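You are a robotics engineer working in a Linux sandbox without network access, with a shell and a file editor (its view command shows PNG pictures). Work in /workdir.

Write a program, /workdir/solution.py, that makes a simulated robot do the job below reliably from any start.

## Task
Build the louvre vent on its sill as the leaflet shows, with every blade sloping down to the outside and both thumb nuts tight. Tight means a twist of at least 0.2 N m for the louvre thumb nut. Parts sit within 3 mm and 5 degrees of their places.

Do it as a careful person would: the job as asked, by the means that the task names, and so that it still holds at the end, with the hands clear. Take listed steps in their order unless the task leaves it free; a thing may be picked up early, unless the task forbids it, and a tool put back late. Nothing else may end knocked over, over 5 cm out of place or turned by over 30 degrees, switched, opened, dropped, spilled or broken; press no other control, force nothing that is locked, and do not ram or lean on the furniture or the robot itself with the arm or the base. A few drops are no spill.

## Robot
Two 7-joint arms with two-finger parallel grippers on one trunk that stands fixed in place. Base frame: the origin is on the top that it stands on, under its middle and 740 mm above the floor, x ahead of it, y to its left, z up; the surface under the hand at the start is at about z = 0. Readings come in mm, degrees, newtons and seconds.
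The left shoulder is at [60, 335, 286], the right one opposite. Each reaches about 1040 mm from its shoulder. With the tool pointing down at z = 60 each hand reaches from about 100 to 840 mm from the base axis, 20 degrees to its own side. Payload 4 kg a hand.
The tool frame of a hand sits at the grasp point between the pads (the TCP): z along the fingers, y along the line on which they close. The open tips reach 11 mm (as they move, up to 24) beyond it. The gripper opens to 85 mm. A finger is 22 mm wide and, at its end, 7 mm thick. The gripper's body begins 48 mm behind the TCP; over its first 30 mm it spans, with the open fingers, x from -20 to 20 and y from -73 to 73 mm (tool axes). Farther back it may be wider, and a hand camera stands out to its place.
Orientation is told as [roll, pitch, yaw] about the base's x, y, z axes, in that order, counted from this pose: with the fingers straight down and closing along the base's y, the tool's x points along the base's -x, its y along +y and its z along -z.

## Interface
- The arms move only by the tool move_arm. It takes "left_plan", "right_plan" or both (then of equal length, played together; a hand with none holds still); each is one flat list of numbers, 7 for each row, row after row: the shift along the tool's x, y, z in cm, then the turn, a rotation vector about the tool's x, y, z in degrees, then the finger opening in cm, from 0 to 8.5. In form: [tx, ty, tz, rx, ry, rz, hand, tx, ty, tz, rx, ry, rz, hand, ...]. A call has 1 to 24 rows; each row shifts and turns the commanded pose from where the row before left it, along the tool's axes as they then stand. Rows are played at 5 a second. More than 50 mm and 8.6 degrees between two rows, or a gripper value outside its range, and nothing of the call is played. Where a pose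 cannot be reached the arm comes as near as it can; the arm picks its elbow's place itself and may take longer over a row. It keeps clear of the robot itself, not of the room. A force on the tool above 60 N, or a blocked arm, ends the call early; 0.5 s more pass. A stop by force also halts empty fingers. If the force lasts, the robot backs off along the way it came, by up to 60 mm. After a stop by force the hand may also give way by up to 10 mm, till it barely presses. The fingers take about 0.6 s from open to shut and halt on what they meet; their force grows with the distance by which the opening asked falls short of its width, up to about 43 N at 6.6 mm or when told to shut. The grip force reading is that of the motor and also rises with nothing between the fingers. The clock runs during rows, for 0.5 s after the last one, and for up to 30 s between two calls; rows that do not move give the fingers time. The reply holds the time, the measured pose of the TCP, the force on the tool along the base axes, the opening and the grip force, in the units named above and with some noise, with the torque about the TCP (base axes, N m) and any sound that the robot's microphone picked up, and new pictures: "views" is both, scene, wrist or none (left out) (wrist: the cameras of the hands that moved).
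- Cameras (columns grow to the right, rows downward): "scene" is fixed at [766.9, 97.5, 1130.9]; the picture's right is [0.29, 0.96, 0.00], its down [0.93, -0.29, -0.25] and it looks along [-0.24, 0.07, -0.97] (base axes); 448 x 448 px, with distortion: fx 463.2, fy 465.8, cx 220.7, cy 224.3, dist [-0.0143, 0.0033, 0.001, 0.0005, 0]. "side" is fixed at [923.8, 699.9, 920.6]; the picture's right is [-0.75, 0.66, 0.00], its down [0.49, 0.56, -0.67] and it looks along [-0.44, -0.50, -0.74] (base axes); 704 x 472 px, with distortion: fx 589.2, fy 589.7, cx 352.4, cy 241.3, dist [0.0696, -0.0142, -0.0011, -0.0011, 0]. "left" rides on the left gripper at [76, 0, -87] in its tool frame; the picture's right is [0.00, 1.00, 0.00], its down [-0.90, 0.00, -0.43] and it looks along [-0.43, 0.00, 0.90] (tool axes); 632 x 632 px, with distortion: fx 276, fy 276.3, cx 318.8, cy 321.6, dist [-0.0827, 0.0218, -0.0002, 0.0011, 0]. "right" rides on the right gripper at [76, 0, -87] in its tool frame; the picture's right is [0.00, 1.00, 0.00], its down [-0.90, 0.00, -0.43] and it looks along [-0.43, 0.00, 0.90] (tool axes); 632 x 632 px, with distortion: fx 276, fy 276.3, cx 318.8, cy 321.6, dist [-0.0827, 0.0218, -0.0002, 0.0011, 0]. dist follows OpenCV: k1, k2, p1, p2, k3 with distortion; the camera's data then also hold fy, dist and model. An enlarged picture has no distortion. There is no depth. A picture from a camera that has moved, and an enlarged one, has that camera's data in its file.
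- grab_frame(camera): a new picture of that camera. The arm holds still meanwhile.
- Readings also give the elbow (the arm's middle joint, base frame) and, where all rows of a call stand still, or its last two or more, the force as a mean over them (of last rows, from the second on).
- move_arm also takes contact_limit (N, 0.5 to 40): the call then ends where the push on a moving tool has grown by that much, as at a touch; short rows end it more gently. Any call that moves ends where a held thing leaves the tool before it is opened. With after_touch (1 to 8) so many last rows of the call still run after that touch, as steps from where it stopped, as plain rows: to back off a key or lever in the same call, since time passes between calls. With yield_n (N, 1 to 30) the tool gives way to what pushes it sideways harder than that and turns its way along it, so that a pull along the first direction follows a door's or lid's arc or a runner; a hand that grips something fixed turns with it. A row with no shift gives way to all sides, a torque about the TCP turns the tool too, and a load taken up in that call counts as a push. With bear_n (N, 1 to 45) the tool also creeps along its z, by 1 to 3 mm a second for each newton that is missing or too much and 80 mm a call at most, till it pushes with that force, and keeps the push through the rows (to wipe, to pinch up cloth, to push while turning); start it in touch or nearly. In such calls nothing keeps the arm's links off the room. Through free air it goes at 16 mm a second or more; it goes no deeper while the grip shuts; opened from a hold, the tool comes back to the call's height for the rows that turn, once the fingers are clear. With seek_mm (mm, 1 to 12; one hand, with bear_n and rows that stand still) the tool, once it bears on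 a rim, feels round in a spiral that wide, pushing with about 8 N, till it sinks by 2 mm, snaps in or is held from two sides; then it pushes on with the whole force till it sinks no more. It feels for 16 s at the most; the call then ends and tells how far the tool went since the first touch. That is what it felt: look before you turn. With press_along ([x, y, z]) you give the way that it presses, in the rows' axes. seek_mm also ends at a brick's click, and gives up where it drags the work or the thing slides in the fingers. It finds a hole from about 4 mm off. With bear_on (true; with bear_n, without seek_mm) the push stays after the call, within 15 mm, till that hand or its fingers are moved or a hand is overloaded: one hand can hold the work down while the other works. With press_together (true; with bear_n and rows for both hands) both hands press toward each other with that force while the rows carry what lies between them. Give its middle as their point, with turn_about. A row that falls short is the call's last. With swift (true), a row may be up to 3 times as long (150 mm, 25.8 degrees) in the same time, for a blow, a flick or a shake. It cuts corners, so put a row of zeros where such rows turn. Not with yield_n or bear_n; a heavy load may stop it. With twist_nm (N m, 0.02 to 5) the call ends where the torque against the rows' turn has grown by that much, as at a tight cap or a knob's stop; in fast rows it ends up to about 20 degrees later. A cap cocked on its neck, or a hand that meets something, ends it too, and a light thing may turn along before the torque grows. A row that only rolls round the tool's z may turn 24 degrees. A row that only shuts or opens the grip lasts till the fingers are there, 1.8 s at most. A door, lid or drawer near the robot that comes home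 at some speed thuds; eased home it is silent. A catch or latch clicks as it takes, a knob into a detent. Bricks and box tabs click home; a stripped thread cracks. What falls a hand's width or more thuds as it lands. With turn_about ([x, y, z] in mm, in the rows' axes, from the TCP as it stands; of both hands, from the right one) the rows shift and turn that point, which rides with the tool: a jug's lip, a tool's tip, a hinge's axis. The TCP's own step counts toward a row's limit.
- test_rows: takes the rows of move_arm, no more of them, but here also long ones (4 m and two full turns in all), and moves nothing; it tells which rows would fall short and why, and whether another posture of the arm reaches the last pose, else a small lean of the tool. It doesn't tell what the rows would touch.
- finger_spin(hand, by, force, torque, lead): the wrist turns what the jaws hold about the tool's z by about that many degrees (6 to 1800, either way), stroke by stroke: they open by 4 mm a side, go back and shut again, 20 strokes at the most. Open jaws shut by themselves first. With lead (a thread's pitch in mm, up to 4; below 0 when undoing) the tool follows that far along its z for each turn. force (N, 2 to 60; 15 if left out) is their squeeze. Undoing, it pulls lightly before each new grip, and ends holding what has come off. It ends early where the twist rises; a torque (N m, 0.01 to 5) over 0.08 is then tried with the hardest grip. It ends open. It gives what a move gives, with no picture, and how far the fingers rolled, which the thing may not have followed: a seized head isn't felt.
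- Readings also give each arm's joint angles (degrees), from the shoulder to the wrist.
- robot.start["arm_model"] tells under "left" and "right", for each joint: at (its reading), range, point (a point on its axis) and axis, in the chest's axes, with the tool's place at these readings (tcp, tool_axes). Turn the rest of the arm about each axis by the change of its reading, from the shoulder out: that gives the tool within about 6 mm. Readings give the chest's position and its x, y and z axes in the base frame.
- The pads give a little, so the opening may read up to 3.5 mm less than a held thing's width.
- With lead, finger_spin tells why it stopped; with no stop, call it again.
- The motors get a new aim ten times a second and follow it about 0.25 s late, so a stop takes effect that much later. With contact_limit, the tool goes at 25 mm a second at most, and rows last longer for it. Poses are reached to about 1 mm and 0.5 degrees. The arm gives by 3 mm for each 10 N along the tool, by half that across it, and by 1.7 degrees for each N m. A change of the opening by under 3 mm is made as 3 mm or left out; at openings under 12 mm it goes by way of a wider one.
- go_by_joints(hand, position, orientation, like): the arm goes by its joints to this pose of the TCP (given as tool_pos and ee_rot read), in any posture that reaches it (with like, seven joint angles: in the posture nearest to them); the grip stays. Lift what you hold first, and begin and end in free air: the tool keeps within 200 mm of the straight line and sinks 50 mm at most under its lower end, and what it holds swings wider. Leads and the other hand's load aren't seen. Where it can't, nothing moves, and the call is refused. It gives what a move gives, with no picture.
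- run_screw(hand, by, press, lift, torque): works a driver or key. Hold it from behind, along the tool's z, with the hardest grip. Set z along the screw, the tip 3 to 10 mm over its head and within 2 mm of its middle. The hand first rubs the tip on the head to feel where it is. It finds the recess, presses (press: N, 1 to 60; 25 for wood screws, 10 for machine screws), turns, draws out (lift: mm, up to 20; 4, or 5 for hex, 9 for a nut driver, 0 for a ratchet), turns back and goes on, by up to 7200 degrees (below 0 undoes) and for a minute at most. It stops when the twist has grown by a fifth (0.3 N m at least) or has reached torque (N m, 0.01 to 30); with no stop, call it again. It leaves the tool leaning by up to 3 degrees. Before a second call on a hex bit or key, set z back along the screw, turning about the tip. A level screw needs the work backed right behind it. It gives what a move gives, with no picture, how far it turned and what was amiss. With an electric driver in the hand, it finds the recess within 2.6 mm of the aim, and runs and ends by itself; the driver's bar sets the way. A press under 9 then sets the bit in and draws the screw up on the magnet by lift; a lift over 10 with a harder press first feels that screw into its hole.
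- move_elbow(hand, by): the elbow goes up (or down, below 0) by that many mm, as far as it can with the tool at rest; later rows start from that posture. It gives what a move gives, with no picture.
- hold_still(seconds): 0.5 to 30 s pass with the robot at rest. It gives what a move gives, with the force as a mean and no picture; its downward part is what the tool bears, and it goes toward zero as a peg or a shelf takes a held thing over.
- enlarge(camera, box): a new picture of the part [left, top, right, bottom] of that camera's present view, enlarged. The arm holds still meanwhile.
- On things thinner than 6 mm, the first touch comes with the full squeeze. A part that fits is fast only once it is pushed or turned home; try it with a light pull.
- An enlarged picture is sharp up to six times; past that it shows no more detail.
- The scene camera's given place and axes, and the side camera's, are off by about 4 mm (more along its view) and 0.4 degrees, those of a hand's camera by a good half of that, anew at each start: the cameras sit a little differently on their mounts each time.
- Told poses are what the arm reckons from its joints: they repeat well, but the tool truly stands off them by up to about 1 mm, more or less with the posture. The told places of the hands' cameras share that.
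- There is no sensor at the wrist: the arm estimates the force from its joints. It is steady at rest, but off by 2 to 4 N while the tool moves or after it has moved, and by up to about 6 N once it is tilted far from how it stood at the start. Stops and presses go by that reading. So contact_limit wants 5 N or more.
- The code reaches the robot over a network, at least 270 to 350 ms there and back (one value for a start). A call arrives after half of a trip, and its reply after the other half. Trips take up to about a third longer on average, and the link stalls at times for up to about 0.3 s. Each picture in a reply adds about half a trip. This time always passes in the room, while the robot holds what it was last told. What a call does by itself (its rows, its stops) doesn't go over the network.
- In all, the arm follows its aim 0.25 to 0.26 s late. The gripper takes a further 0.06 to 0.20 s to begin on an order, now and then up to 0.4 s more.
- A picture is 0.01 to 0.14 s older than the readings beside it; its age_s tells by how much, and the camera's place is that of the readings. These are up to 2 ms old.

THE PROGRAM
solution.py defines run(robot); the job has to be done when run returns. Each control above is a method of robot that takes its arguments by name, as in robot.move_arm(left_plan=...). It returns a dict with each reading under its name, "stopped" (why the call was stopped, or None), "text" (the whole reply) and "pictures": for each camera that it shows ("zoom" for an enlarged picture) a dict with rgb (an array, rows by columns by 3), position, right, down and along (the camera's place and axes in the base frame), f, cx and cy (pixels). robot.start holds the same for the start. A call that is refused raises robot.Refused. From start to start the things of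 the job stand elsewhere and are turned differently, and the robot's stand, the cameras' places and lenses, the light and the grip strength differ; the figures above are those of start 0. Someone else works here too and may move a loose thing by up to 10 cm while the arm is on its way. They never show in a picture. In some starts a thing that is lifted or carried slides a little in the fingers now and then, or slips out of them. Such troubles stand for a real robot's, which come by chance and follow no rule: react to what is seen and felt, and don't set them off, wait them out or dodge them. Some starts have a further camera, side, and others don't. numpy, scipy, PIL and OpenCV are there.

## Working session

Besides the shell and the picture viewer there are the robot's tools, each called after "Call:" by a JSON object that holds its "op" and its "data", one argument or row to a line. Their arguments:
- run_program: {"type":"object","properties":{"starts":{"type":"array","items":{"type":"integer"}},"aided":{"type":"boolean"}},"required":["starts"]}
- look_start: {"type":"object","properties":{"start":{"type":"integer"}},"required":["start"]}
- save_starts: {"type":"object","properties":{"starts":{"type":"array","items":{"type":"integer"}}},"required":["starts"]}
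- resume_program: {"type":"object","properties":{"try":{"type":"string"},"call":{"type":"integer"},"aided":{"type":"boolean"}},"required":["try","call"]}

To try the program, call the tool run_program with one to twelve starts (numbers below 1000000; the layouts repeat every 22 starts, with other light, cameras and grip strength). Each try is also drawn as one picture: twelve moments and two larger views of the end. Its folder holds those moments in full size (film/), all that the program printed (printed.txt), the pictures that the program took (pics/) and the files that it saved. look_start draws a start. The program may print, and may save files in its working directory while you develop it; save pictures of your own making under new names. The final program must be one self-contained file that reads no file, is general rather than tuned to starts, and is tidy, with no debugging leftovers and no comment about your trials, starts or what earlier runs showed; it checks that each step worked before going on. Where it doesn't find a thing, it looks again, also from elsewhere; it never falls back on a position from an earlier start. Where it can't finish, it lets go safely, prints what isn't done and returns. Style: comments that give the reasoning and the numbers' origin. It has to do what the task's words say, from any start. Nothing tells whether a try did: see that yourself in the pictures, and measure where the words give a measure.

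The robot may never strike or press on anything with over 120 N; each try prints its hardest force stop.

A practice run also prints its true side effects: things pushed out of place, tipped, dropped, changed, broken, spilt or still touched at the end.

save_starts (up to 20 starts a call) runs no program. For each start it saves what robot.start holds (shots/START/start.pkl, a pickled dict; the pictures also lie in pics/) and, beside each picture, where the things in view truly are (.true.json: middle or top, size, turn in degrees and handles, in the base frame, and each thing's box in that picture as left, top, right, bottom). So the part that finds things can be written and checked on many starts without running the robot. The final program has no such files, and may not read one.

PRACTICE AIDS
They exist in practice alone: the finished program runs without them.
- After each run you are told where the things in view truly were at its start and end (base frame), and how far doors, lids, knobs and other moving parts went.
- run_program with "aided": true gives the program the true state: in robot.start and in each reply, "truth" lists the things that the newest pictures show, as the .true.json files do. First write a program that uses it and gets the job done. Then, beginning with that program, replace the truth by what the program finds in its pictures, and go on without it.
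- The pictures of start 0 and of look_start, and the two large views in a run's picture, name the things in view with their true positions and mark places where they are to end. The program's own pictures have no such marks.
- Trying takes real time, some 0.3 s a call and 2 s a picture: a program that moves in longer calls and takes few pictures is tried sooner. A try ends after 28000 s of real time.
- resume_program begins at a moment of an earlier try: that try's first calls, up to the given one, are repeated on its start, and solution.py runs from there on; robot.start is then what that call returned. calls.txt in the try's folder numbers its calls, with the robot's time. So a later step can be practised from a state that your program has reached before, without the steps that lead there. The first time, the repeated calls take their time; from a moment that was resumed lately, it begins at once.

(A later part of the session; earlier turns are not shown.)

```bash
cd /workdir && cat src/e_plan.py src/f_job.py
```

```text
# ------------------------------------------------------------------------------ grasps and ways

HIGH = CEILING + 28     # hands and what they hold travel with their lowest point up here
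SHOULDER = np.array([60.0, 330, 286])
WRIST = 309.5           # from the TCP back to the wrist joint
WRIST_REACH = 685.0     # from the shoulder, with the elbow still bent by 40 degrees
STEEPEST = 62.0         # the most that the tool may lean from straight down

Grasp = collections.namedtuple('Grasp', 'tool width opening merit')     # tool: in the part's frame
Way = collections.namedtuple('Way', 'poses merit')                      # the part's poses; the last is its place
Plan = collections.namedtuple('Plan', 'merit arm start grasp way pick place')    # pick, place: postures


def pinches(point, closing, width, straight, leans, beyond, merit=1.0, aside=0.0, room=8.0):
    """Grasps round a point, both ways round, leant about the closing line from the straight
    approach, with the tips that far beyond the point and room to spare on either side."""
    grasps = []
    for lean, side in itertools.product(leans, (1, -1)):
        z = turn(closing, lean)[:3, :3] @ straight
        x = np.cross(closing, z)
        tool = pose(point + (beyond - tip_reach(width)) * z + aside * x, np.array([side * x, side * closing, z]).T)
        grasps.append(Grasp(tool, width, width + 2 * room, merit))
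    return grasps


@functools.cache
def grasps_of(kind, fitting):
    """The ways to hold a part for fitting it, or else all: the others right a fallen part."""
    around, spare = range(0, 360, 15), []
    if kind.endswith('holder'):
        grasps = pinches(20 * Z, Y, 40, -Z, range(-90, 91, 5), 8)
        point = np.array([SHAPES[kind].middle[0], 0, 18])
        spare = pinches(point, Y, 40, -Z, around, 5, 0.8) + pinches(point + (0, 6, -5), X, 31, -Z, around, 4, 0.6)
    elif kind == 'blade':
        grasps = [g for x in (0, -25, 25, -50, 50) for lean in (0, -15, 15, -30, 30)
                  for g in pinches(x * X + 35 * Z, Y, 4.5, -Z, [lean], 10, 1 - abs(x) / 150 - abs(lean) / 150)]
        # Lying flat it is taken by its edges, with the tips a millimetre above the table.
        grasps += [g for x in (0, -25, 25) for g in pinches(x * X + 22.5 * Z, Z, 45, -Y, [0], 1.2, 0.4 - abs(x) / 200, room=5)]
    elif kind == 'channel':
        grasps = pinches(np.array([-3, 0, 145]), Y, 45, -Z, range(-30, 31, 15), 15)
        spare = pinches(np.array([0, 0, 135]), Y, 45, -Z, around, 5, 0.8)
        spare += [g for y in (-10, 10) for g in pinches(np.array([0, y, 135]), X, 32, -Z, np.sign(y) * np.array([-30, -45, -60]), 5, 0.6)]
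    elif kind == 'head':
        def across(x, lean):
            # Leaning, the tips stay higher, so that their corners clear the table.
            return pinches(x * X + 6 * Z, Y, 52, -Z, [lean], 3.5 - abs(lean) / 6.5, 1 - abs(x) / 100 - abs(lean) / 50)

        # Held 20 mm off its middle toward the hand's camera, one of its holes is in that camera's view.
        grasps = [g for x in (-20, 20) for lean in (0, -15, 15) for g in across(x, lean) if g.tool[0, 0] * x > 0]
        spare = [g for x in (0, -45, 45) for lean in (0, -15, 15, -30, 30) for g in across(x, lean)]
    else:
        grasps = pinches(11 * Z, Y, 26.4, -Z, [0], 7)
        spare = pinches(11 * Z, Y, 26.4, -Z, around, 3, 0.8)
        spare += [g for aside in (-7, 7) for g in pinches(11 * Z, Y, 26.4, -Z, around, 1, 0.4, aside)]
    return [g for g in grasps + ([] if fitting else spare)
            if hand_clearance(g.tool[None], hand_boxes(g.width)[6:], SHAPES[kind].boxes, -np.inf)[0] > 3]


def blade_seat(level, lean=45.0):
    """A blade with its lower edge in the holders' notch (at y -14, z 4), leaning to the inside."""
    return shift(0, -14, SILL_TOP + level * PITCH + 4) @ turn(X, lean) @ shift(z=2.25) @ turn(X, -2 * lean)


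def seat_of(kind, side, level):
    """Where a part belongs, in the sill's frame."""
    if kind == 'blade':
        return blade_seat(level)
    if kind == 'channel':
        return shift(side * (POST_X - 4), 0, SILL_TOP) @ turn(Z, 90 + 90 * side)
    return shift(side * POST_X, 0, {'head': HEAD_FOOT, 'nut': NUT_FOOT}.get(kind, SILL_TOP + level * PITCH))


def ways_to(kind, side, level):
    """The ways by which a part may come to its place, in the sill's frame."""
    seat = seat_of(kind, side, level)
    over = shift(side * POST_X, 0, STUD_TOP + 4)
    if kind == 'blade':
        # Where the hand has no room to lean all the way, the blade tips onto its ledges as it is let go.
        return [Way([shift(z=40) @ blade_seat(level, lean) @ turn(Z, yaw), blade_seat(level, lean) @ turn(Z, yaw)], merit)
                for lean, merit in ((45, 1.0), (35, 0.75), (25, 0.5)) for yaw in (0, 180)]
    if kind == 'channel':
        return [Way([seat @ shift(-35, 0, 1.5), seat], 1.0)]
    if kind == 'head':
        # It comes from the side, so that it does not hide the frame from the camera.
        return [Way([T @ turn(Z, yaw) for T in (shift(0, y, 10) @ over, over, seat)], 1.0) for yaw in (0, 180) for y in (-75, 75)]
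    if kind == 'nut':
        on = shift(z=THREAD_START - NUT_FOOT) @ seat
        return [Way([T @ turn(Z, yaw) for T in (over, on, on @ turn(Z, -120))], 1.0) for yaw in range(0, 360, 30)]
    return [Way([over, seat], 1.0)]


def way_down(T):
    """The way by which a part is set down on the table."""
    return Way([shift(z=25) @ T, T], 1.0)


def lean_of(tool):
    return float(np.degrees(np.arccos(np.clip(-tool[2, 2], -1, 1))))


def held_boxes(shape, grasp):
    return move_boxes(inverse(grasp.tool), shape.boxes)


def lifted(tool, boxes):
    """The pose straight above, from which the hand and these boxes on it can travel.  Far from
    both shoulders the hand leans back up there, or the arm would be too short."""
    toward = SHOULDER * [1, np.sign(tool[1, 3]), 1] - tool[:3, 3]
    for lean in range(0, 31, 5):
        T = pose(tool[:3, 3], turn(unit(np.cross(Z, toward)), lean)[:3, :3] @ tool[:3, :3])
        T = shift(z=max(HIGH - hand_clearance(T[None], boxes, (), most=np.inf)[0], 10)) @ T
        if np.linalg.norm(carry(T, -WRIST * Z) - toward - tool[:3, 3]) < WRIST_REACH:
            break
    return T


def way_in(shape, grasp, poses):
    """The tool's poses as it brings a part through these poses from the height of travel."""
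    tools = [T @ grasp.tool for T in poses]
    return [lifted(tools[0], np.r_[hand_boxes(grasp.width), held_boxes(shape, grasp)])] + tools


def way_out(grasp, tool):
    """The open hand's poses as it leaves a part: a finger under the part is drawn out first."""
    clear = tool @ shift(z=-30) if abs(tool[2, 1]) > 0.2 else shift(z=30) @ tool
    return [tool, clear, lifted(clear, hand_boxes(grasp.opening))]


def room_for(grasp, tools, obstacles):
    """How freely the hand passes through these poses: 1 with room to spare, 0 where it would touch.
    The pads often have to come close to something; that must not hide how close the rest comes."""
    poses = line_of(tools, 14)
    boxes = hand_boxes(grasp.opening)
    pads = np.r_[boxes[:2], hand_boxes(grasp.width)[:2]]
    if hand_clearance(poses, pads, ()).min() < 0.9:
        return 0.0
    close = hand_clearance(poses, pads, obstacles, -np.inf, 10).min()
    wide = hand_clearance(poses, boxes[2:], obstacles, 0, 22).min()
    return float(np.sqrt(ramp(close, 1, 8) * ramp(wide, 4, 22)))


def plans(arms, part, grasps, starts, ways, things, loose):
    """The choices of an arm, a start pose, a grasp and a way that bring a part to its place, best
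    first.  Each check can only lower a choice's merit, so only the leading choice is checked on."""
    obstacles = np.concatenate([POLE] + [t.boxes() for t in things if t is not part])
    movable = np.concatenate([POLE] + [t.boxes() for t in loose if t is not part])
    ways = [way for way in ways if hand_clearance(line_of([shift(z=HIGH) @ way.poses[0]] + way.poses, 20),
                                                  part.shape.boxes, movable, -np.inf).min() > 4]

    @functools.cache
    def path(g, s=None, w=None):
        tools = way_in(part.shape, grasps[g], [starts[s]] if w is None else ways[w].poses)
        return tools if w is None else tools + way_out(grasps[g], tools[-1])[1:]

    @functools.cache
    def room(g, **end):
        return room_for(grasps[g], path(g, **end), np.r_[obstacles, BASES])

    @functools.cache
    def posture(a, g, **end):
        other = PARKING[-arms[a].side]
        q, merit = best_posture(arms[a], path(g, **end), np.r_[obstacles, other])
        return q, merit * room_for(grasps[g], path(g, **end), other)

    choices = []
    for g, grasp in enumerate(grasps):
        leans = [[lean_of(T @ grasp.tool) for T in poses] for poses in (starts, [way.poses[-1] for way in ways])]
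        for (s, first), (w, _) in itertools.product(*([(k, v) for k, v in enumerate(x) if v < STEEPEST] for x in leans)):
            choices += [(-grasp.merit * ways[w].merit * (1 - (first / 100) ** 2), 0, a, s, g, w) for a in range(len(arms))]
    heapq.heapify(choices)
    while choices:
        merit, checked, a, s, g, w = heapq.heappop(choices)
        if checked == -4:
            yield Plan(-merit, arms[a], starts[s], grasps[g], ways[w], posture(a, g, s=s)[0], posture(a, g, w=w)[0])
            continue
        # The end with fewer poses goes first: one check there tells about many choices.
        end = {'s': s} if (checked % 2 == 0) == (len(starts) <= len(ways)) else {'w': w}
        factor = room(g, **end) if checked > -2 else np.sqrt(max(posture(a, g, **end)[1], 0))
        if factor > 0:
            heapq.heappush(choices, (merit * factor, checked - 1, a, s, g, w))


def viewpoints(target, far):
    """Tool poses whose camera has the target that far off, in the part of its picture that is free
    of the fingers."""
    poses = []
    for (lean, bearing), roll in itertools.product([(0, 0)] + [(28, b) for b in range(0, 360, 60)], range(0, 360, 45)):
        axes = turn(Z, bearing) @ turn(Y, lean) @ turn(Z, roll - bearing) @ pose(axes=DOWN)
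        poses.append(pose(target) @ axes @ shift(z=-far) @ turn(Y, 8) @ pose(-CAMERA[:3, 3]))
    return np.array(poses)


# ---------------------------------------------------------------------------- knowing the table

KIT = {'channel': 2, 'head': 1, 'grey holder': 4, 'black holder': 4, 'nut': 2}
LEAFLET_TOP = 265.0
# Places to look at, for the left hand; the right one takes their mirror images.  A picture from
# 460 mm up takes in half a metre square or more: the first two cover most of what an arm reaches.
OUTLOOKS = (((280, 130), (480, 330)), ((560, 80), (320, 430)), ((200, 200), (660, 330)))
# Scores of match: a part that is there gives 0.35 to 0.85, bare table or another thing under 0.25.
SURE, LIKELY, GONE = 0.45, 0.25, 0.15


class Table:
    """What is where on the table, and the arms' ways above it."""

    def __init__(self, robot):
        self.robot = robot
        self.arms = [Arm(robot, 'left'), Arm(robot, 'right')]
        self.random = np.random.default_rng(0)
        self.things = []        # all that is known, but for what a hand holds
        self.loose = []         # those of them that are still to be fitted
        self.fitted = []        # and those that are, in the leaflet's order
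        self.missing = []       # parts to be looked for, with the pose in which they were last known
        self.floor = LEAFLET_TOP    # the height that travel keeps above; lower once the leaflet is found
        self.sill = None
        self.spots = None       # places that are surely on the table

    def others(self, thing):
        return [t for t in self.things if t is not thing]

    def obstacles(self):
        return np.concatenate([POLE] + [t.boxes() for t in self.things])

    def hiding(self, thing, pictures):
        return in_the_way(self.others(thing), thing.shape, thing.pose, pictures)

    def add(self, part):
        self.things.append(part)
        self.loose.append(part)

    def remove(self, part):
        self.things = self.others(part)
        self.loose = [t for t in self.loose if t is not part]
        self.fitted = [t for t in self.fitted if t is not part]

    def lose(self, part):
        self.remove(part)
        self.missing.append(part)

    def other_arm(self, arm):
        return self.arms[arm is self.arms[0]]

    def travel(self, arm, posture):
        """Takes the arm to a posture above all things, the other arm having made room."""
        self.park(self.other_arm(arm))
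        self.swing(arm, posture)

    def swing(self, arm, posture):
        obstacles = np.r_[self.obstacles(), self.other_arm(arm).boxes()]
        for q in route(arm, posture, obstacles, self.random, self.floor):
            arm.go_by_joints(q)

    def park(self, arm):
        if not arm.parked:
            self.swing(arm, best_posture(arm, [PARKED[arm.side]], POLE)[0])
            arm.parked = True

    def look(self, arm, around=None):
        """A picture from the hand, with what the robot hides in it marked."""
        picture = arm.picture(around)
        own = move_boxes(arm.tool, np.r_[hand_boxes(round(arm.gap))[:7], arm.load])
        pole = [box((-20, 20), (-20, 20), (z, z + 100)) for z in range(0, 800, 100)]
        for b in np.r_[own, self.other_arm(arm).boxes(), BASES, POLE[1:], pole]:
            picture.cover(box_corners(b))
        return picture

    def views(self, arm, target, far, count, size=None):
        """Pictures of the target from that far, with the hand turned differently for each; with a
        size, enlarged to take in so many mm round it.  Fewer if the arm cannot get there."""
        obstacles = np.r_[self.obstacles(), PARKING[-arm.side]]
        poses = viewpoints(target, far)
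        poses = poses[hand_clearance(poses, hand_boxes(85), np.r_[obstacles, BASES], self.floor) > 28]
        eyes = (poses @ CAMERA)[:, :3, 3]
        clear = np.array([not blocked(target[None], eye, [s for t in self.things if point_gaps(target[None], t.boxes()).min() > 5
                                                         for s in t.solids()])[0] for eye in eyes])
        pictures = []
        if len(poses):
            q, miss = arm.chain.postures(poses, np.zeros(len(poses)))
            merit = posture_merit(arm, q, miss, obstacles)
            fresh = np.array([300 - 3 * lean_of(T) for T in poses]) - np.abs(q[:, 6]) / 10 + self.random.uniform(0, 5, len(q))
            while len(pictures) < count and merit.max() > 0.3:
                best = np.argmax((merit > 0.3) * merit * fresh * np.where(clear, 1, 0.2))
                merit[best] = 0
                self.travel(arm, q[best])
                pictures.append(self.look(arm, size and target + block(*[(-size, size)] * 3)))
                unlike = [angle(T, poses[best]) + np.linalg.norm(eye - eyes[best]) / 3 for T, eye in zip(poses, eyes)]
                fresh = np.minimum(fresh, unlike) if len(pictures) > 1 else np.array(unlike)
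        return pictures

    def close_views(self, target, size=None):
        """Three pictures of a place, by the arm that is nearest or already at work."""
        pictures = []
        for arm in sorted(self.arms, key=lambda a: np.linalg.norm(target - a.chain.shoulder) + 200 * a.parked):
            pictures += self.views(arm, target, 360, 3 - len(pictures), size)
        return pictures

    def overview(self, arm, places):
        return [p for x, y in places for p in self.views(arm, np.array([x, arm.side * y, 0]), 460, 1)]

    def survey(self):
        """Finds the sill, the leaflet and all parts, and the cameras' true seats on the hands."""
        for arm in self.arms:
            if arm.tool[2, 3] < 330:
                arm.move(pose(np.r_[arm.tool[:2, 3], 330], arm.tool[:3, :3]), contact_limit=15)
        seen, outlooks = {arm: self.overview(arm, OUTLOOKS[0]) for arm in self.arms}, list(OUTLOOKS[1:])

        def insist(kind, find, sure, least):
            """Adds what find gives, having looked from further places as long as it was in doubt."""
            while True:
                score, T = (find(sum(seen.values(), [])) or [(0, None)])[0]
                self.note(kind, score, T is not None and apart(np.eye(4), T))
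                if score > sure or not outlooks:
                    break
                places = outlooks.pop(0)
                for arm in self.arms:
                    seen[arm] += self.overview(arm, places)
            if score < least:
                raise Trouble(f'the {kind} is nowhere to be seen')
            self.things.append(Thing(kind, T))
            return self.things[-1]

        self.sill = insist('sill', lambda pictures: detect(pictures, 'sill', (350, 0), 550, 1), 0.3, GONE)
        poses = []
        for arm in self.arms:
            seen[arm] += self.views(arm, self.sill.middle(), 330, 4)
            poses.append(self.calibrate(arm, seen[arm]))
        self.sill.pose = between(*poses, 0.5)
        for arm, T in zip(self.arms, poses):
            arm.bias = T @ inverse(self.sill.pose)
        insist('leaflet', find_leaflet, 1.25, 1)
        self.floor = CEILING
        middle = self.sill.middle()
        rack = insist('rack', lambda pictures: detect(pictures, 'rack', middle, 560, 1, things=self.things), SURE, LIKELY)
        for y in SLOTS:
            self.add(Thing('blade', rack.pose @ shift(0, y, RACK_FLOOR)))
        pictures = sum(seen.values(), [])
        for kind, count in KIT.items():
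            found = detect(pictures, kind, middle, 560, count + 1, things=self.things)
            self.note(kind, [round(s, 2) for s, _ in found])
            for score, T in (found + [(0, self.sill.pose)] * count)[:count]:
                (self.add if score > SURE else self.missing.append)(Thing(kind, T))
        for part in self.loose:
            self.locate(part, best_views(pictures, part.shape, part.pose, self.hiding(part, pictures)), 4)
        # Whatever lies between the things that stand on the table is table too.
        hull = ConvexHull([t.middle()[:2] for t in self.things]).equations
        grid = np.array(list(itertools.product(range(0, 900, 20), range(-600, 600, 20), [0.0])))
        self.spots = grid[(grid[:, :2] @ hull[:, :2].T + hull[:, 2]).max(1) < 0]
        self.hunt()

    def calibrate(self, arm, pictures):
        """Fits the sill and the camera's seat together: seen from all sides, only the true seat
        puts the sill in one place."""
        shape = self.sill.shape
        fits = []
        for flip in (0, 180):
            for picture in pictures:
                picture.set_fix(np.eye(4))
            T = home_in(pictures, shape, self.sill.pose @ turn(Z, flip), Z, (X, Y), 9, 2, finest=1.5)[1]
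            T, share = refine(pictures, shape, T, (5, 5, 0.5, 0, 0, 2), 8, calibrate=True)
            fits.append((share, T, inverse(pictures[0].told) @ pictures[0].frame))
        share, self.sill.pose, arm.fix = max(fits, key=lambda f: f[0])
        self.note('calibration', arm.name, [round(f[0], 2) for f in fits], apart(np.eye(4), self.sill.pose), apart(np.eye(4), arm.fix))
        for picture in pictures:
            picture.set_fix(arm.fix)
        return self.sill.pose

    def locate(self, part, pictures, reach):
        """Fits a resting part within reach of where it was.  False if it is not there."""
        if not pictures:
            return False
        others = self.hiding(part, pictures)
        turns = not spins_freely(part.kind, part.pose)
        score, T = home_in(pictures, part.shape, part.pose, Z, (X, Y), reach, turns * np.degrees(reach / part.shape.radius), others)
        T, share = refine(pictures, part.shape, T, (2, 2, 0, 0, 0, 2 * turns), 2, others, pose(part.middle()))
        self.note('locate', part.kind, score, share, apart(part.pose, T))
        if score > LIKELY and share > 0.6 or score > SURE and len(pictures) > 1:
            part.pose = T
            return True
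        return False

    def watch(self, pictures):
        """Notes as missing each loose part whose place these pictures show without it."""
        near = np.array(list(itertools.product((-2, 0, 2), (-2, 0, 2), [0])))
        # A blade lies loose on its ledges till the next holders are on.
        for part in [t for t in self.loose + [t for t in self.fitted[-1:] if t.kind == 'blade'] if not t.faint]:
            others = self.hiding(part, pictures)
            scores = [match(p, part.shape, part.pose, near, 1.5 / p.scale(part.middle()) + 1, others).max() for p in pictures
                      if p.scale(part.middle()) > 0.5 and in_sight(p, part.shape, part.pose, others) > 0.7]
            if scores and max(scores) < 1.5 * GONE: self.note('watch', part.kind, part.middle(), max(scores))
            if scores and max(scores) < GONE:
                self.lose(part)

    def hunt(self):
        """Looks for the missing parts: where they were last, then round there, then everywhere."""
        for part in list(self.missing):
            if part in self.missing:
                middle = part.middle() * [1, 1, 0]
                pictures = self.close_views(middle + 20 * Z)
                self.watch(pictures)
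                self.pick_out(pictures, middle, 260)
        if self.missing:
            pictures = [p for arm in self.arms for p in self.overview(arm, sum(OUTLOOKS, ()))]
            self.watch(pictures)
            self.pick_out(pictures, (400, 0), 640)

    def pick_out(self, pictures, middle, reach):
        """Goes to what looks like a missing part in these pictures, and takes a close look."""
        tried = []
        for part in list(self.missing):
            found = [f for rest in resting(part.kind) for f in detect(pictures, part.kind, middle, reach, 2, rest, self.things)]
            self.note('hunt', part.kind, [(round(s, 2), carry(T, part.shape.middle).round()) for s, T in found])
            for score, T in sorted(found, key=lambda f: -f[0]):
                place = carry(T, part.shape.middle)
                on_table = np.linalg.norm(self.spots - place, axis=1).min() < 250 and point_gaps(place[None], np.r_[POLE, BASES]).min() > 5
                if score > LIKELY - 0.05 and on_table and not any(k == part.kind and np.linalg.norm(place - p) < 25 for k, p in tried):
                    tried.append((part.kind, place))
                    if self.identify(part, place):
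                        break

    def identify(self, part, place):
        """Tells from close by whether the part is at this place, and how it lies."""
        shape = part.shape
        pictures = self.close_views(place, 0.7 * shape.radius + 15)
        if not pictures:
            return False
        others = in_the_way(self.things, shape, pose(place - shape.middle), pictures)
        fits = [home_in(pictures, shape, pose(place * [1, 1, 0]) @ rest, Z, (X, Y), 14,
                        0 if spins_freely(part.kind, rest) else 180, others) for rest in resting(part.kind)]
        score, T = max(fits, key=lambda f: f[0])
        self.note('identify', part.kind, [round(s, 2) for s, _ in fits], apart(np.eye(4), T))
        self.debug(pictures, part.kind, T, others)
        was, part.pose = part.pose, T
        if score > LIKELY and self.locate(part, pictures, 2):
            part.faint = distance(was, part.pose) < 5
            self.missing.remove(part)
            self.add(part)
            return True
        part.pose = was
        return False
```

```bash
cd /workdir && cat src/g_build.py
```

```text
# ------------------------------------------------------------------------------------- building

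STEPS = [step for level in range(4) for step in (('grey holder', 1, level), ('black holder', -1, level), ('blade', 0, level))]
STEPS += [('channel', 1, 0), ('channel', -1, 0), ('head', 0, 0), ('nut', 1, 0), ('nut', -1, 0)]
GUARD = 14      # N: ends a move through what should be free air; the reading itself is off by up to 6
TOUCH = 8       # N: the least that is surely a touch
SEATED = 3.5    # mm: a touch this near the expected height is the seat; the nearest rim lies 5 mm higher
TORQUE = 0.4    # N m: twice what is asked, since the wrist's reading is off by some 0.1
TRIES = 14      # moves and searches that one step may take


class Job(Table):
    """The steps of the leaflet."""

    def __init__(self, robot):
        super().__init__(robot)
        self.failed = []            # plans that met something
        self.setback = False
        self.twists = [1, -1, 1]    # the first nut is tried again once the second has pulled the head down

    # Choosing what to move where.

    def plans(self, part, starts, ways, fitting, without=None):
        """The plans for a part, best first; those much like one that has failed come last."""
        def ends(plan):
            return [T @ plan.grasp.tool for T in (plan.start, plan.way.poses[-1])]

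        starts, doubtful = [U for T in starts for U in twins(part.kind, T)], []
        for plan in plans(self.arms, part, grasps_of(part.kind, fitting), starts, ways, self.others(without),
                          [t for t in self.loose if t is not without]):
            if any(plan.arm is old.arm and all(distance(A, B) < 15 and angle(A, B) < 12 for A, B in zip(ends(plan), ends(old)))
                   for old in self.failed):
                doubtful.append(plan)
            else:
                yield plan
        yield from doubtful

    def free_spots(self, part):
        """Places on the table with room for this part and a hand, the roomiest first."""
        obstacles = np.concatenate([POLE, BASES] + [t.boxes() for t in self.others(part)])
        size = np.linalg.norm(part.shape.corners[:, :2] - part.shape.middle[:2], axis=1).max()
        room = np.minimum(point_gaps(self.spots, obstacles).min(1), point_gaps(self.spots + 120 * Z, obstacles).min(1))
        spots = []
        for k in np.argsort(-room):
            if room[k] > min(size, 40) + 8 and all(np.linalg.norm(self.spots[k] - spot) > 70 for spot in spots):
                spots.append(self.spots[k])
        return spots[:8]

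    def relay(self, part, ways):
        """A plan that sets the part down where it can be taken better, and more upright if it has
        fallen over; or None.  It is worth as much as its worse half."""
        lying = quarter_turns(part.kind, part.pose)
        rests = [T for T in resting(part.kind) if quarter_turns(part.kind, T) == max(lying - 1, 0)]
        fixed = np.concatenate([t.boxes() for t in self.others(part)])
        best = None
        for spot in self.free_spots(part):
            def laid(rests):
                poses = [pose(spot) @ turn(Z, yaw) @ T for T in rests for yaw in range(0, 360, 45)]
                return [T for T in poses if hand_clearance(T[None], part.shape.boxes, fixed, -np.inf)[0] > 8]

            goals = ways if lying < 2 else [way_down(T) for T in laid(resting(part.kind)[:1])]
            onward = {}
            for plan in itertools.islice(self.plans(part, laid(rests), goals, lying < 2), 30):
                onward.setdefault(plan.start.tobytes(), way_down(plan.start)._replace(merit=np.sqrt(plan.merit)))
            plan = next(self.plans(part, [part.pose], list(onward.values()), False), None)
            if plan and (not best or plan.merit > best.merit):
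                best = plan
            if best and best.merit > 0.2:
                break
        return best

    def make_room(self, part, ways):
        """A neighbour that stands in the part's way and a plan that moves it off; or None."""
        def gap(other):
            return min(np.linalg.norm(other.middle() - p) for p in (part.middle(), ways[0].poses[-1][:3, 3]))

        for other in sorted((t for t in self.loose if t is not part and t.kind != 'blade'), key=gap)[:4]:
            if next(self.plans(part, [part.pose], ways, True, other), None):
                spots = sorted(self.free_spots(other), key=lambda spot: -np.linalg.norm(spot - other.middle()))
                goals = [way_down(pose(spot) @ turn(Z, yaw) @ resting(other.kind)[0]) for spot in spots[:3] for yaw in range(0, 360, 45)]
                plan = next(self.plans(other, [other.pose], goals, False), None)
                if plan:
                    return other, plan
        return None

    def choose(self, kind, ways):
        """What to move next toward this step: a part, its plan, and whether that is the step itself."""
        parts = [t for t in self.loose if t.kind == kind]
        options = [(part, next(self.plans(part, [part.pose], ways, True), None)) for part in parts]
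        options = [(part, plan, True) for part, plan in options if plan]
        if options and kind == 'blade':
            # The blade next to the sill goes first: the louvre soon stands in the hand's way.
            return min(options, key=lambda o: distance(o[0].pose, self.sill.pose) + 500 * (o[1].merit < 0.1))
        if options:
            return max(options, key=lambda o: o[1].merit)
        for part in sorted(parts, key=lambda t: quarter_turns(kind, t.pose)):
            plan = self.relay(part, ways)
            if plan:
                return part, plan, False
        for part in parts:
            other = self.make_room(part, ways)
            if other:
                return *other, False
        raise Trouble(f'no way to fit a {kind}' if parts else f'no {kind} is to be found')

    # Moving a part.

    def go(self, arm, *goals, **options):
        """A move that should touch nothing."""
        stopped = arm.move(*goals, contact_limit=GUARD, **options)
        if stopped:
            raise Trouble(f'the {arm.name} hand was stopped: {stopped}')

    def back_out(self, arm):
        """Takes the hand back to the height of travel by the way that it came."""
        while arm.back:
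            if all(arm.move(arm.back[-1], contact_limit=force) for force in (GUARD, 25, 35)):
                raise Trouble(f'the {arm.name} hand is stuck')
            arm.back.pop()

    def look_round(self, arm):
        """A picture before the hand goes down.  Someone may have moved something into its way."""
        picture, known = self.look(arm), len(self.missing)
        self.watch([picture])
        if len(self.missing) > known:
            raise Trouble(f'a {self.missing[-1].kind} is not where it was')
        return picture

    def pick(self, part, plan):
        arm, grasp = plan.arm, plan.grasp
        part.pose = plan.start
        self.travel(arm, plan.pick)
        arm.back = [arm.tool]
        for height, reach in ((55, 6), (0, 4)):
            if not self.locate(part, [self.look_round(arm)], reach):
                self.lose(part)
                raise Trouble(f'the {part.kind} is not where it was')
            arm.settle()
            arm.back.append(arm.tool)
            stopped = arm.move(shift(z=height) @ part.pose @ grasp.tool, opening=grasp.opening, contact_limit=GUARD)
            if stopped:
                self.failed.append(plan)
                self.lose(part)
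                raise Trouble(f'the hand met something over the {part.kind}: {stopped}')
        arm.move(opening=max(grasp.width - 8, 0), rest=1)
        if not arm.grips(grasp.width):
            gap = arm.gap
            arm.let_go(grasp.opening)
            self.lose(part)
            raise Trouble(f'the fingers closed to {gap} mm on the {part.kind}')
        self.remove(part)
        arm.load, arm.width = held_boxes(part.shape, grasp), grasp.width
        arm.back = [way_in(part.shape, grasp, [part.pose])[0]]

    def measure(self, arm, part, grasp):
        """The part's pose in the fingers.  It can have slid and turned only along the pads."""
        shape, corners = part.shape, carry(inverse(grasp.tool), part.shape.corners)
        edge_on = grasp.width < 10
        # Of a blade the camera sees only the upper edge, whose width tells the depth: that takes the
        # strongest enlargement, at the near end and next to the pads.
        spots = [[(x, 0, corners[:, 2].min())] for x in (corners[:, 0].max() - 4, 30)] if edge_on else [corners]
        pictures = [arm.picture(carry(arm.tool, spot)) for spot in spots]
        fingers = [box_planes(b) for b in move_boxes(arm.tool, hand_boxes(grasp.width)[:7])]
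        T, (x, y, z) = arm.tool @ inverse(grasp.tool), arm.tool[:3, :3].T
        if edge_on:
            score = 0
            T, share = refine(pictures, shape, T, (4, 0.5, 3, 0.3, 3, 0.3), 3, fingers, arm.tool)
        else:
            score, T = home_in(pictures, shape, T, y, (x, z), 7, 10, fingers, 0.4)
            T, share = refine(pictures, shape, T, (1.5, 0.5, 1.5, 0.3, 2, 0.3), 1.5, fingers, arm.tool)
        self.note('held', part.kind, score, share, apart(np.eye(4), inverse(arm.tool) @ T @ grasp.tool))
        self.debug(pictures, part.kind, T, fingers)
        if share < 0.5:
            raise Trouble(f'the {part.kind} is not seen in the fingers')
        return inverse(arm.tool) @ T

    def frame_error(self, arm, picture, without=None):
        """How far this picture puts the sill and what is on it from their known place.  What the
        arm reckons in this posture is off by as much, so goals near the sill are moved alike."""
        built = [t for t in [self.sill] + self.fitted if t is not without]
        others = in_the_way([t for t in self.things if t not in built], self.sill.shape, self.sill.pose, [picture])
        error, share = refine([picture], joined(built), arm.bias, (1, 1, 1, 0.15, 0.15, 0.15), 2, others, picture.frame)
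        self.note('frame', share, apart(self.sill.pose @ shift(z=180), error @ self.sill.pose @ shift(z=180)))
        return error if share > 0.4 else arm.bias

    def place(self, part, plan, fitting):
        arm, grasp = plan.arm, plan.grasp
        self.travel(arm, plan.place)
        picture = self.look_round(arm)
        error = self.frame_error(arm, picture) if fitting else np.eye(4)
        held = self.measure(arm, part, grasp)
        goals = [error @ T @ inverse(held) for T in plan.way.poses]
        arm.back = [arm.tool]
        arm.settle()
        self.go(arm, goals[0])
        arm.back.append(goals[0])
        arm.settle()
        (getattr(self, 'fit_' + part.kind.split()[-1]) if fitting else self.lower)(arm, *goals[1:])
        self.note('at seat', apart(goals[-1] @ held, arm.tool @ held))
        arm.let_go(grasp.opening)
        part.pose = plan.way.poses[-1]
        self.add(part)
        arm.back = way_out(grasp, arm.tool)[:0:-1]

    def carry(self, part, plan, fitting):
        """Brings a part to its place.  One that will not go there is put back."""
        arm = plan.arm
        self.pick(part, plan)
        undo = plan._replace(way=way_down(part.pose), place=plan.pick)
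        for goal in (plan, plan, undo, undo):
            try:
                self.back_out(arm)
                self.place(part, goal, fitting and goal is plan)
                break
            except Slipped:
                part.pose = arm.tool @ inverse(plan.grasp.tool)
                self.missing.append(part)
                arm.let_go(plan.grasp.opening)
                raise
            except Trouble as trouble:
                print(f'{part.kind}: {trouble}')
        self.back_out(arm)
        if goal is undo:
            self.failed.append(plan)
            raise Trouble(f'the {part.kind} did not get to its place')

    # Fitting.  Each gets the tool's poses along the rest of the part's way.

    def lower(self, arm, goal):
        """Sets the part down by touch.  Gives how far above the goal it came to rest."""
        arm.move(shift(z=-2) @ goal, step=1.5, contact_limit=TOUCH)
        return arm.tool[2, 3] - goal[2, 3]

    def thread_on(self, arm, goal):
        """Lowers a part over a stud or a post.  Where it lands on a rim, the hand feels round."""
        for _ in range(3):
            if self.lower(arm, goal) < SEATED:
                return
            arm.move(rest=2, bear_n=10, seek_mm=3, press_along=(-arm.tool[2, :3]).tolist())
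            arm.settle()
            goal = shift(*(arm.tool - goal)[:2, 3]) @ goal
        if self.lower(arm, goal) > SEATED:
            raise Trouble('it does not go on')

    def fit_holder(self, arm, seat):
        def above(height):
            return shift(z=height - arm.tool[2, 3]) @ arm.aim

        self.thread_on(arm, shift(z=POST_TOP - 10 - STUD_TOP - 4) @ arm.aim)
        arm.settle()
        # Guided by the post it goes faster, and some rubbing is no stop.
        arm.move(above(min(seat[2, 3] + 5, arm.tool[2, 3])), contact_limit=20)
        self.thread_on(arm, above(seat[2, 3]))

    def fit_blade(self, arm, seat):
        arm.move(shift(z=5) @ seat, step=3, contact_limit=TOUCH)
        if self.lower(arm, seat) > SEATED:
            raise Trouble('it does not get down to its ledges')

    def fit_channel(self, arm, seat):
        inward = unit((seat - arm.tool)[:3, 3] * [1, 1, 0])
        arm.move(pose(inward * 2.5 + Z * 1.5) @ seat, step=2, contact_limit=TOUCH + 2)
        if (seat - arm.tool)[:3, 3] @ inward > 2.5:
            raise Trouble('it does not slide on')
        self.lower(arm, shift(z=-1.5) @ arm.aim)

    def fit_head(self, arm, over, seat):
        self.go(arm, over)
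        arm.back.append(over)
        arm.settle()
        self.thread_on(arm, seat)

    def fit_nut(self, arm, on, turned):
        self.thread_on(arm, on)
        # A first part of a turn under a light push starts the thread.
        arm.move(arm.aim @ inverse(on) @ turned, bear_n=5)
        arm.settle()

    def seated(self, part, seat, pictures, error):
        """Whether these pictures show the part in its seat, as closely as the task asks."""
        T = error @ seat
        others = in_the_way(self.others(part), part.shape, T, pictures)
        slack = (2, 2, 5, 2, 2, 0) if part.kind == 'nut' else (2, 2, 2, 2, 2, 2)
        U, share = refine(pictures, part.shape, T, slack, 4, others)
        score = max(match(p, part.shape, U, np.zeros((1, 3)), 1.5 / p.scale(U[:3, 3]), others)[0] for p in pictures)
        off = np.abs(apart(T @ pose(part.shape.middle), U @ pose(part.shape.middle)))
        self.note('seated', part.kind, score, share, apart(T, U))
        self.debug(pictures, part.kind, U, others)
        return share > 0.6 and score > GONE and (off < (3, 3, 6 if part.kind == 'nut' else 3, 5, 5, 5)).all()

    def next_seat(self):
        step = STEPS[len(self.fitted)]
        return self.sill.pose @ (shift(z=THREAD_START - NUT_FOOT - 1) if step[0] == 'nut' else np.eye(4)) @ seat_of(*step)

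    def accept(self, part):
        part.pose, part.faint = self.next_seat(), False
        self.remove(part)
        self.things.append(part)
        self.fitted.append(part)

    def advance(self):
        """Does the next step of the leaflet, or a move that prepares it."""
        step = STEPS[len(self.fitted)]
        ways = [Way([self.sill.pose @ T for T in way.poses], way.merit) for way in ways_to(*step)]
        part, plan, fitting = self.choose(step[0], ways)
        self.note('PLAN', step, part.kind, fitting, plan.arm.name, plan.merit, 'lean', lean_of(plan.start @ plan.grasp.tool), lean_of(plan.way.poses[-1] @ plan.grasp.tool), part.middle())
        self.carry(part, plan, fitting)
        if fitting:
            picture = self.look(plan.arm)
            if not self.seated(part, self.next_seat(), [picture], self.frame_error(plan.arm, picture)):
                self.lose(part)
                raise Trouble(f'the {part.kind} is not seen in its place')
            self.accept(part)

    def regroup(self):
        """After a setback: the hands come up, and what is missing is looked for, first in its place."""
        for arm in self.arms:
            self.back_out(arm)
        if len(self.fitted) < len(STEPS):
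            kind, seat = STEPS[len(self.fitted)][0], self.next_seat()
            middle = carry(seat, SHAPES[kind].middle)
            for part in [t for t in self.missing if t.kind == kind and np.linalg.norm((t.middle() - middle)[:2]) < 50][:1]:
                pictures = self.close_views(middle, 0.7 * part.shape.radius + 15)
                if pictures and self.seated(part, seat, pictures, np.eye(4)):
                    self.missing.remove(part)
                    self.accept(part)
        self.hunt()

    def tighten(self, nut):
        """Spins a nut down its stud till it takes the torque, and makes sure that it then sits on the head."""
        plan = next(self.plans(nut, [nut.pose], [way_down(T) for T in twins('nut', nut.pose)], True), None)
        if not plan:
            raise Trouble('no hand gets at the nut')
        arm, grasp = plan.arm, plan.grasp
        self.travel(arm, plan.pick)
        arm.back = [arm.tool]
        error = self.frame_error(arm, self.look(arm), nut)
        picture = self.look(arm, nut.middle() + block(*[(-18, 18)] * 3))
        T, share = refine([picture], nut.shape, error @ plan.start, (1, 1, 3, 0, 0, 0), 4, self.hiding(nut, [picture]))
        self.note('nut', share, apart(error @ plan.start, T))
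        self.debug([picture], 'nut', T)
        if share < 0.5:
            self.lose(nut)
            raise Trouble('the nut is not on its stud')
        arm.settle()
        self.go(arm, T @ grasp.tool, opening=grasp.opening)
        stopped, rolled = None, 0
        # The M6 thread has a pitch of 1 mm; the nut has some 7 mm to go.
        while not stopped and rolled < 10 * 360:
            stopped = arm.call('finger_spin', hand=arm.name, by=min(1800, 10 * 360 + 6 - rolled), force=20, torque=TORQUE, lead=1)
            rolled += max(abs(arm.reply['fingers rolled']), 90)
        arm.settle()
        arm.let_go(grasp.opening)
        arm.back = way_out(grasp, arm.tool)[:0:-1]
        self.back_out(arm)
        picture = self.look(arm, nut.middle() + block(*[(-18, 18)] * 3))
        T = refine([picture], nut.shape, shift(z=-min(rolled / 360, T[2, 3] - NUT_FOOT)) @ T, (1, 1, 3, 0, 0, 0), 4)[0]
        nut.pose = shift(z=T[2, 3] - nut.pose[2, 3]) @ nut.pose
        self.note('tightened', rolled, T[2, 3])
        if 'torque' not in str(stopped) or T[2, 3] > NUT_FOOT + 3:
            raise Trouble(f'the nut stands {T[2, 3] - NUT_FOOT:.0f} mm over the head; the turning ended so: {stopped}')

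    def build(self):
        self.survey()
        self.carry_on()

    def carry_on(self):
        tries = collections.Counter()
        while self.twists:
            stage = len(self.fitted), len(self.twists)
            tries[stage] += 1
            if tries[stage] > TRIES:
                raise Trouble('too many tries')
            self.note('STAGE', stage)
            try:
                if self.setback:
                    self.setback = False
                    self.regroup()
                elif len(self.fitted) < len(STEPS):
                    self.advance()
                else:
                    self.tighten(min(self.fitted[-2:], key=lambda t: distance(t.pose, self.sill.pose @ seat_of('nut', self.twists[0], 0))))
                    self.twists.pop(0)
            except Trouble as trouble:
                print(f'setback: {trouble}')
                self.setback = True

    def withdraw(self):
        """Leaves the hands empty and clear."""
        for arm in self.arms:
            with contextlib.suppress(Trouble):
                self.back_out(arm)
                if arm.width:
                    arm.back = [arm.tool]
                    arm.move(shift(z=-arm.tool[2, 3]) @ arm.tool, contact_limit=TOUCH)
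            with contextlib.suppress(Trouble):
                if arm.width:
                    arm.let_go(arm.width + 16)
                self.back_out(arm)
        for arm in self.arms:
            with contextlib.suppress(Trouble):
                self.park(arm)

    def undone(self):
        parts = [f'{kind} {level + 1}' if kind[-6:] in ('holder', 'blade') else kind for kind, _, level in STEPS[len(self.fitted):]]
        return ', '.join(parts + ['tightening the nuts'] * bool(self.twists))


def run(robot):
    job = Job(robot)
    try:
        job.build()
    except Trouble as trouble:
        print(f'Stopped: {trouble}.')
    job.withdraw()
    print(f'Not done: {job.undone()}.' if job.twists else 'The louvre vent is built and both nuts are tight.')
```

```bash
cd /workdir && cat src/z_dev.py mk.py lg.sh sub.py data.py t14.py
```

```text
# ---- development only
import pickle, time, traceback
np.set_printoptions(precision=2, suppress=True, linewidth=200)
def note(self, *what):
    if what[0] == 'STAGE':
        return save(self)
    print('   ', *[round(float(w), 2) if isinstance(w, (float, np.floating)) else w for w in what], flush=True)
Table.note = note

class Logged:
    def __init__(s, robot):
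        s.r, s.start, s.n, s.Refused = robot, robot.start, 0, robot.Refused
    def __getattr__(s, name):
        if name.startswith('_'): raise AttributeError(name)
        def call(**kw):
            try: o = getattr(s.r, name)(**kw)
            except s.Refused as e:
                print('REFUSED', name, str(e)[:60], {k: np.round(v).tolist() for k, v in kw.items() if k in ('like', 'position')}); raise
            s.n += 1
            h = kw.get('hand') or kw.get('camera') or ('left' if 'left_plan' in kw else 'right')
            extra = {k: v for k, v in kw.items() if k not in ('hand', 'camera', 'left_plan', 'right_plan', 'position', 'orientation', 'like', 'box', 'press_along')}
            if name == 'go_by_joints': extra['dq'] = round(np.abs(np.array(kw['like']) - o[h + '_joint angles']).max())
            if name in ('grab_frame', 'enlarge'): print(f'#{s.n} {name} {h}')
            else:
                more = o['text'].split('chest axes')[-1].split('\n')[1:] + [l for l in o['text'].split('\n') if 'sound' in l]
                print(f"#{s.n} {o['time_s']:.0f}s {name} {h}", extra, o[h + '_tool_pos'], o[h + '_ee_rot'], 'F', o[h + '_ft_force'], 'M', o[h + '_moment'], 'gap', o[h + '_finger_gap'], o[h + '_grip_force'], ' | '.join(l[:110] for l in more), flush=True)
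            return o
        return call

def debug(self, pictures, kind, T, others=()):
    for k, picture in enumerate(pictures):
        im = picture.rgb[..., ::-1].astype(np.uint8).copy()
        for u, v in edge_samples(picture, SHAPES[kind], T, others)[1]:
            if abs(u) < 2000 and abs(v) < 2000: cv2.circle(im, (int(round(u)), int(round(v))), 1, (0, 0, 255), -1)
        cv2.imwrite(f'fit_{self.robot.n:03d}_{k}_{kind.split()[-1]}.jpg', im)
Table.debug = debug

def save(job):
    robot = job.robot
    for a in job.arms: a.lens.rgb = a.lens.free = None; a.lens.cache = {}
    state = dict(n=robot.n, job={k: v for k, v in vars(job).items() if k not in ('robot', 'arms', 'things', 'loose', 'sill', 'missing', 'fitted', 'failed')},
                 arms=[{**{k: v for k, v in vars(a).items() if k not in ('chain', 'lens', 'robot', 'reply')}, 'chain': vars(a.chain), 'lens': vars(a.lens)} for a in job.arms],
                 things=[(t.kind, t.pose, t in job.loose) for t in job.things], missing=[(t.kind, t.pose) for t in job.missing],
                 fitted=[job.things.index(t) for t in job.fitted])
    pickle.dump(state, open(f'state_{robot.n:03d}.pkl', 'wb'))
    print(f'=== fitted {len(job.fitted)} at call {robot.n}', flush=True)

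def restore(robot, state):
    def make(cls, d):
        o = cls.__new__(cls); o.__dict__.update(d); return o
    job = make(Job, state['job']); job.robot = robot; robot.n = state['n']; job.failed = []
    job.arms = [make(Arm, {**a, 'chain': make(Chain, a['chain']), 'lens': make(Picture, a['lens']), 'robot': robot}) for a in state['arms']]
    job.things = [Thing(k, T) for k, T, _ in state['things']]
    job.loose = [t for t, s in zip(job.things, state['things']) if s[2]]
    job.missing = [Thing(*m) for m in state['missing']]
    job.fitted = [job.things[k] for k in state['fitted']]
    job.sill = next(t for t in job.things if t.kind == 'sill')
    return job

STATE = None
LAST = 99
final_run, final_advance, final_withdraw = run, Job.advance, Job.withdraw

def advance(self):
    if len(self.fitted) >= LAST: raise KeyboardInterrupt
    final_advance(self)
Job.advance = advance

def run(robot):
    import builtins
    t0 = time.time(); said = []
    def tee(*a, **k):
        if a and isinstance(a[0], str) and not a[0].startswith(('#', '   ', '===')): said.append(f'[{robot.n}] ' + a[0][:130])
        builtins.print(*a, **k)
    globals()['print'] = tee
    robot = Logged(robot)
    try:
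        if STATE:
            import base64
            job = restore(robot, pickle.loads(base64.b64decode(STATE))); job.carry_on(); job.withdraw()
        else:
            final_run(robot)
    except KeyboardInterrupt:
        pass
    except Exception:
        traceback.print_exc(); said.append(traceback.format_exc()[-600:])
    builtins.print('\n' * 2600)
    builtins.print('\n'.join(said), 'wall', round(time.time() - t0), 'cpu', round(time.process_time()), 'MB', __import__('resource').getrusage(0).ru_maxrss // 1024)
# usage: mk.py [LAST] [state.pkl]  -> solution.py (development build)
import sys,glob,base64,pickle
s=''.join(open(f).read() for f in sorted(glob.glob('/workdir/src/*.py')))
open('/workdir/sol.py','w').write(s)
if len(sys.argv)>1: s=s.replace('LAST = 99',f'LAST = {sys.argv[1]}')
if len(sys.argv)>2:
    b=open(sys.argv[2],'rb').read(); print('resume at call',pickle.loads(b)['n'])
    s=s.replace('STATE = None',f'STATE = {base64.b64encode(b)!r}')
open('/workdir/solution.py','w').write(s)
#!/bin/bash
# lg.sh run from to : compact log between call numbers
python3 - "$@" <<'PY'
import sys,re
run,a,b=sys.argv[1],int(sys.argv[2]),int(sys.argv[3]); brief=len(sys.argv)>4; n=0
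for l in open(f'/workdir/runs/{run}/printed.txt'):
    m=re.match(r'#(\d+)',l)
    if m: n=int(m[1])
    if not l.strip() or not a<=n<=b: continue
    if re.match(r'#\d+ (grab_frame|enlarge)',l): continue
    if brief and ('go_by_joints' in l and 'REFUSED' not in l): continue
    l=re.sub(r' M \[[^]]*\]','',l).replace("'contact_limit': ",'cl').replace('move_arm ','').replace('go_by_joints','J').replace('the force on the tool changed by as much as was asked','TOUCH').replace('array','').replace(', ',',')
    l=re.sub(r'; the commanded.*','',l); l=re.sub(r' +',' ',l)
    print(l.rstrip()[:260])
PY
def sub(f,a,b,n=1):
    f=f if '/' in f else '/workdir/src/'+[x for x in __import__('os').listdir('/workdir/src') if x.startswith(f)][0]
    s=open(f).read(); assert s.count(a)>=1,(f,a); assert n==0 or s.count(a)==1,('ambiguous',f,a); open(f,'w').write(s.replace(a,b))
import json,glob,pickle,os,numpy as np
STARTS=sorted(int(d) for d in os.listdir('/workdir/shots'))
def load(i):
    s=pickle.load(open(f'/workdir/shots/{i}/start.pkl','rb')); T={}
    for f in glob.glob(f'/workdir/shots/{i}/pics/*.true.json'):
        for t in json.load(open(f))['things']: T[(t['name'],tuple(t['centre']))]=t
    return s,list(T.values())
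def runpic(run,n):
    import cv2
    c=json.load(open(f'/workdir/runs/{run}/pics/{n}.json'))
    for k in('position','right','down','along'): c[k]=np.array(c[k])
    c['rgb']=cv2.imread(f'/workdir/runs/{run}/pics/{n}.png')[...,::-1].copy()
    return c
import sys
from data import *; import sol; from sol import *
class F: pass
def job_of(path):
    f=F(); return restore(f,pickle.load(open(path,'rb')))
def ways_of(job):
    step=STEPS[len(job.fitted)]
    return step,[Way([job.sill.pose@T for T in w.poses],w.merit) for w in ways_to(*step)]
if __name__=='__main__':
    job=job_of('runs/019_start201/state_378.pkl')
    step,ways=ways_of(job)
    part,pl,f=job.choose(step[0],ways)
    print(pl.pick,pl.place)
    a=pl.arm; a.q=pl.pick; a.gap=4.4; a.load=held_boxes(part.shape,pl.grasp); job.remove(part)
    o=job.other_arm(a); o.q=best_posture(o,[PARKED[o.side]],POLE)[0]
    qs=route(a,pl.place,np.r_[job.obstacles(),o.boxes()],job.random,job.floor)
    for q in qs: print(q, a.chain.forward(q[None])[0][0][:3,3])
    for q in np.linspace(pl.pick,qs[0],9): T=a.chain.forward(q[None])[0][0]; print(T[:3,3],lean_of(T))
```

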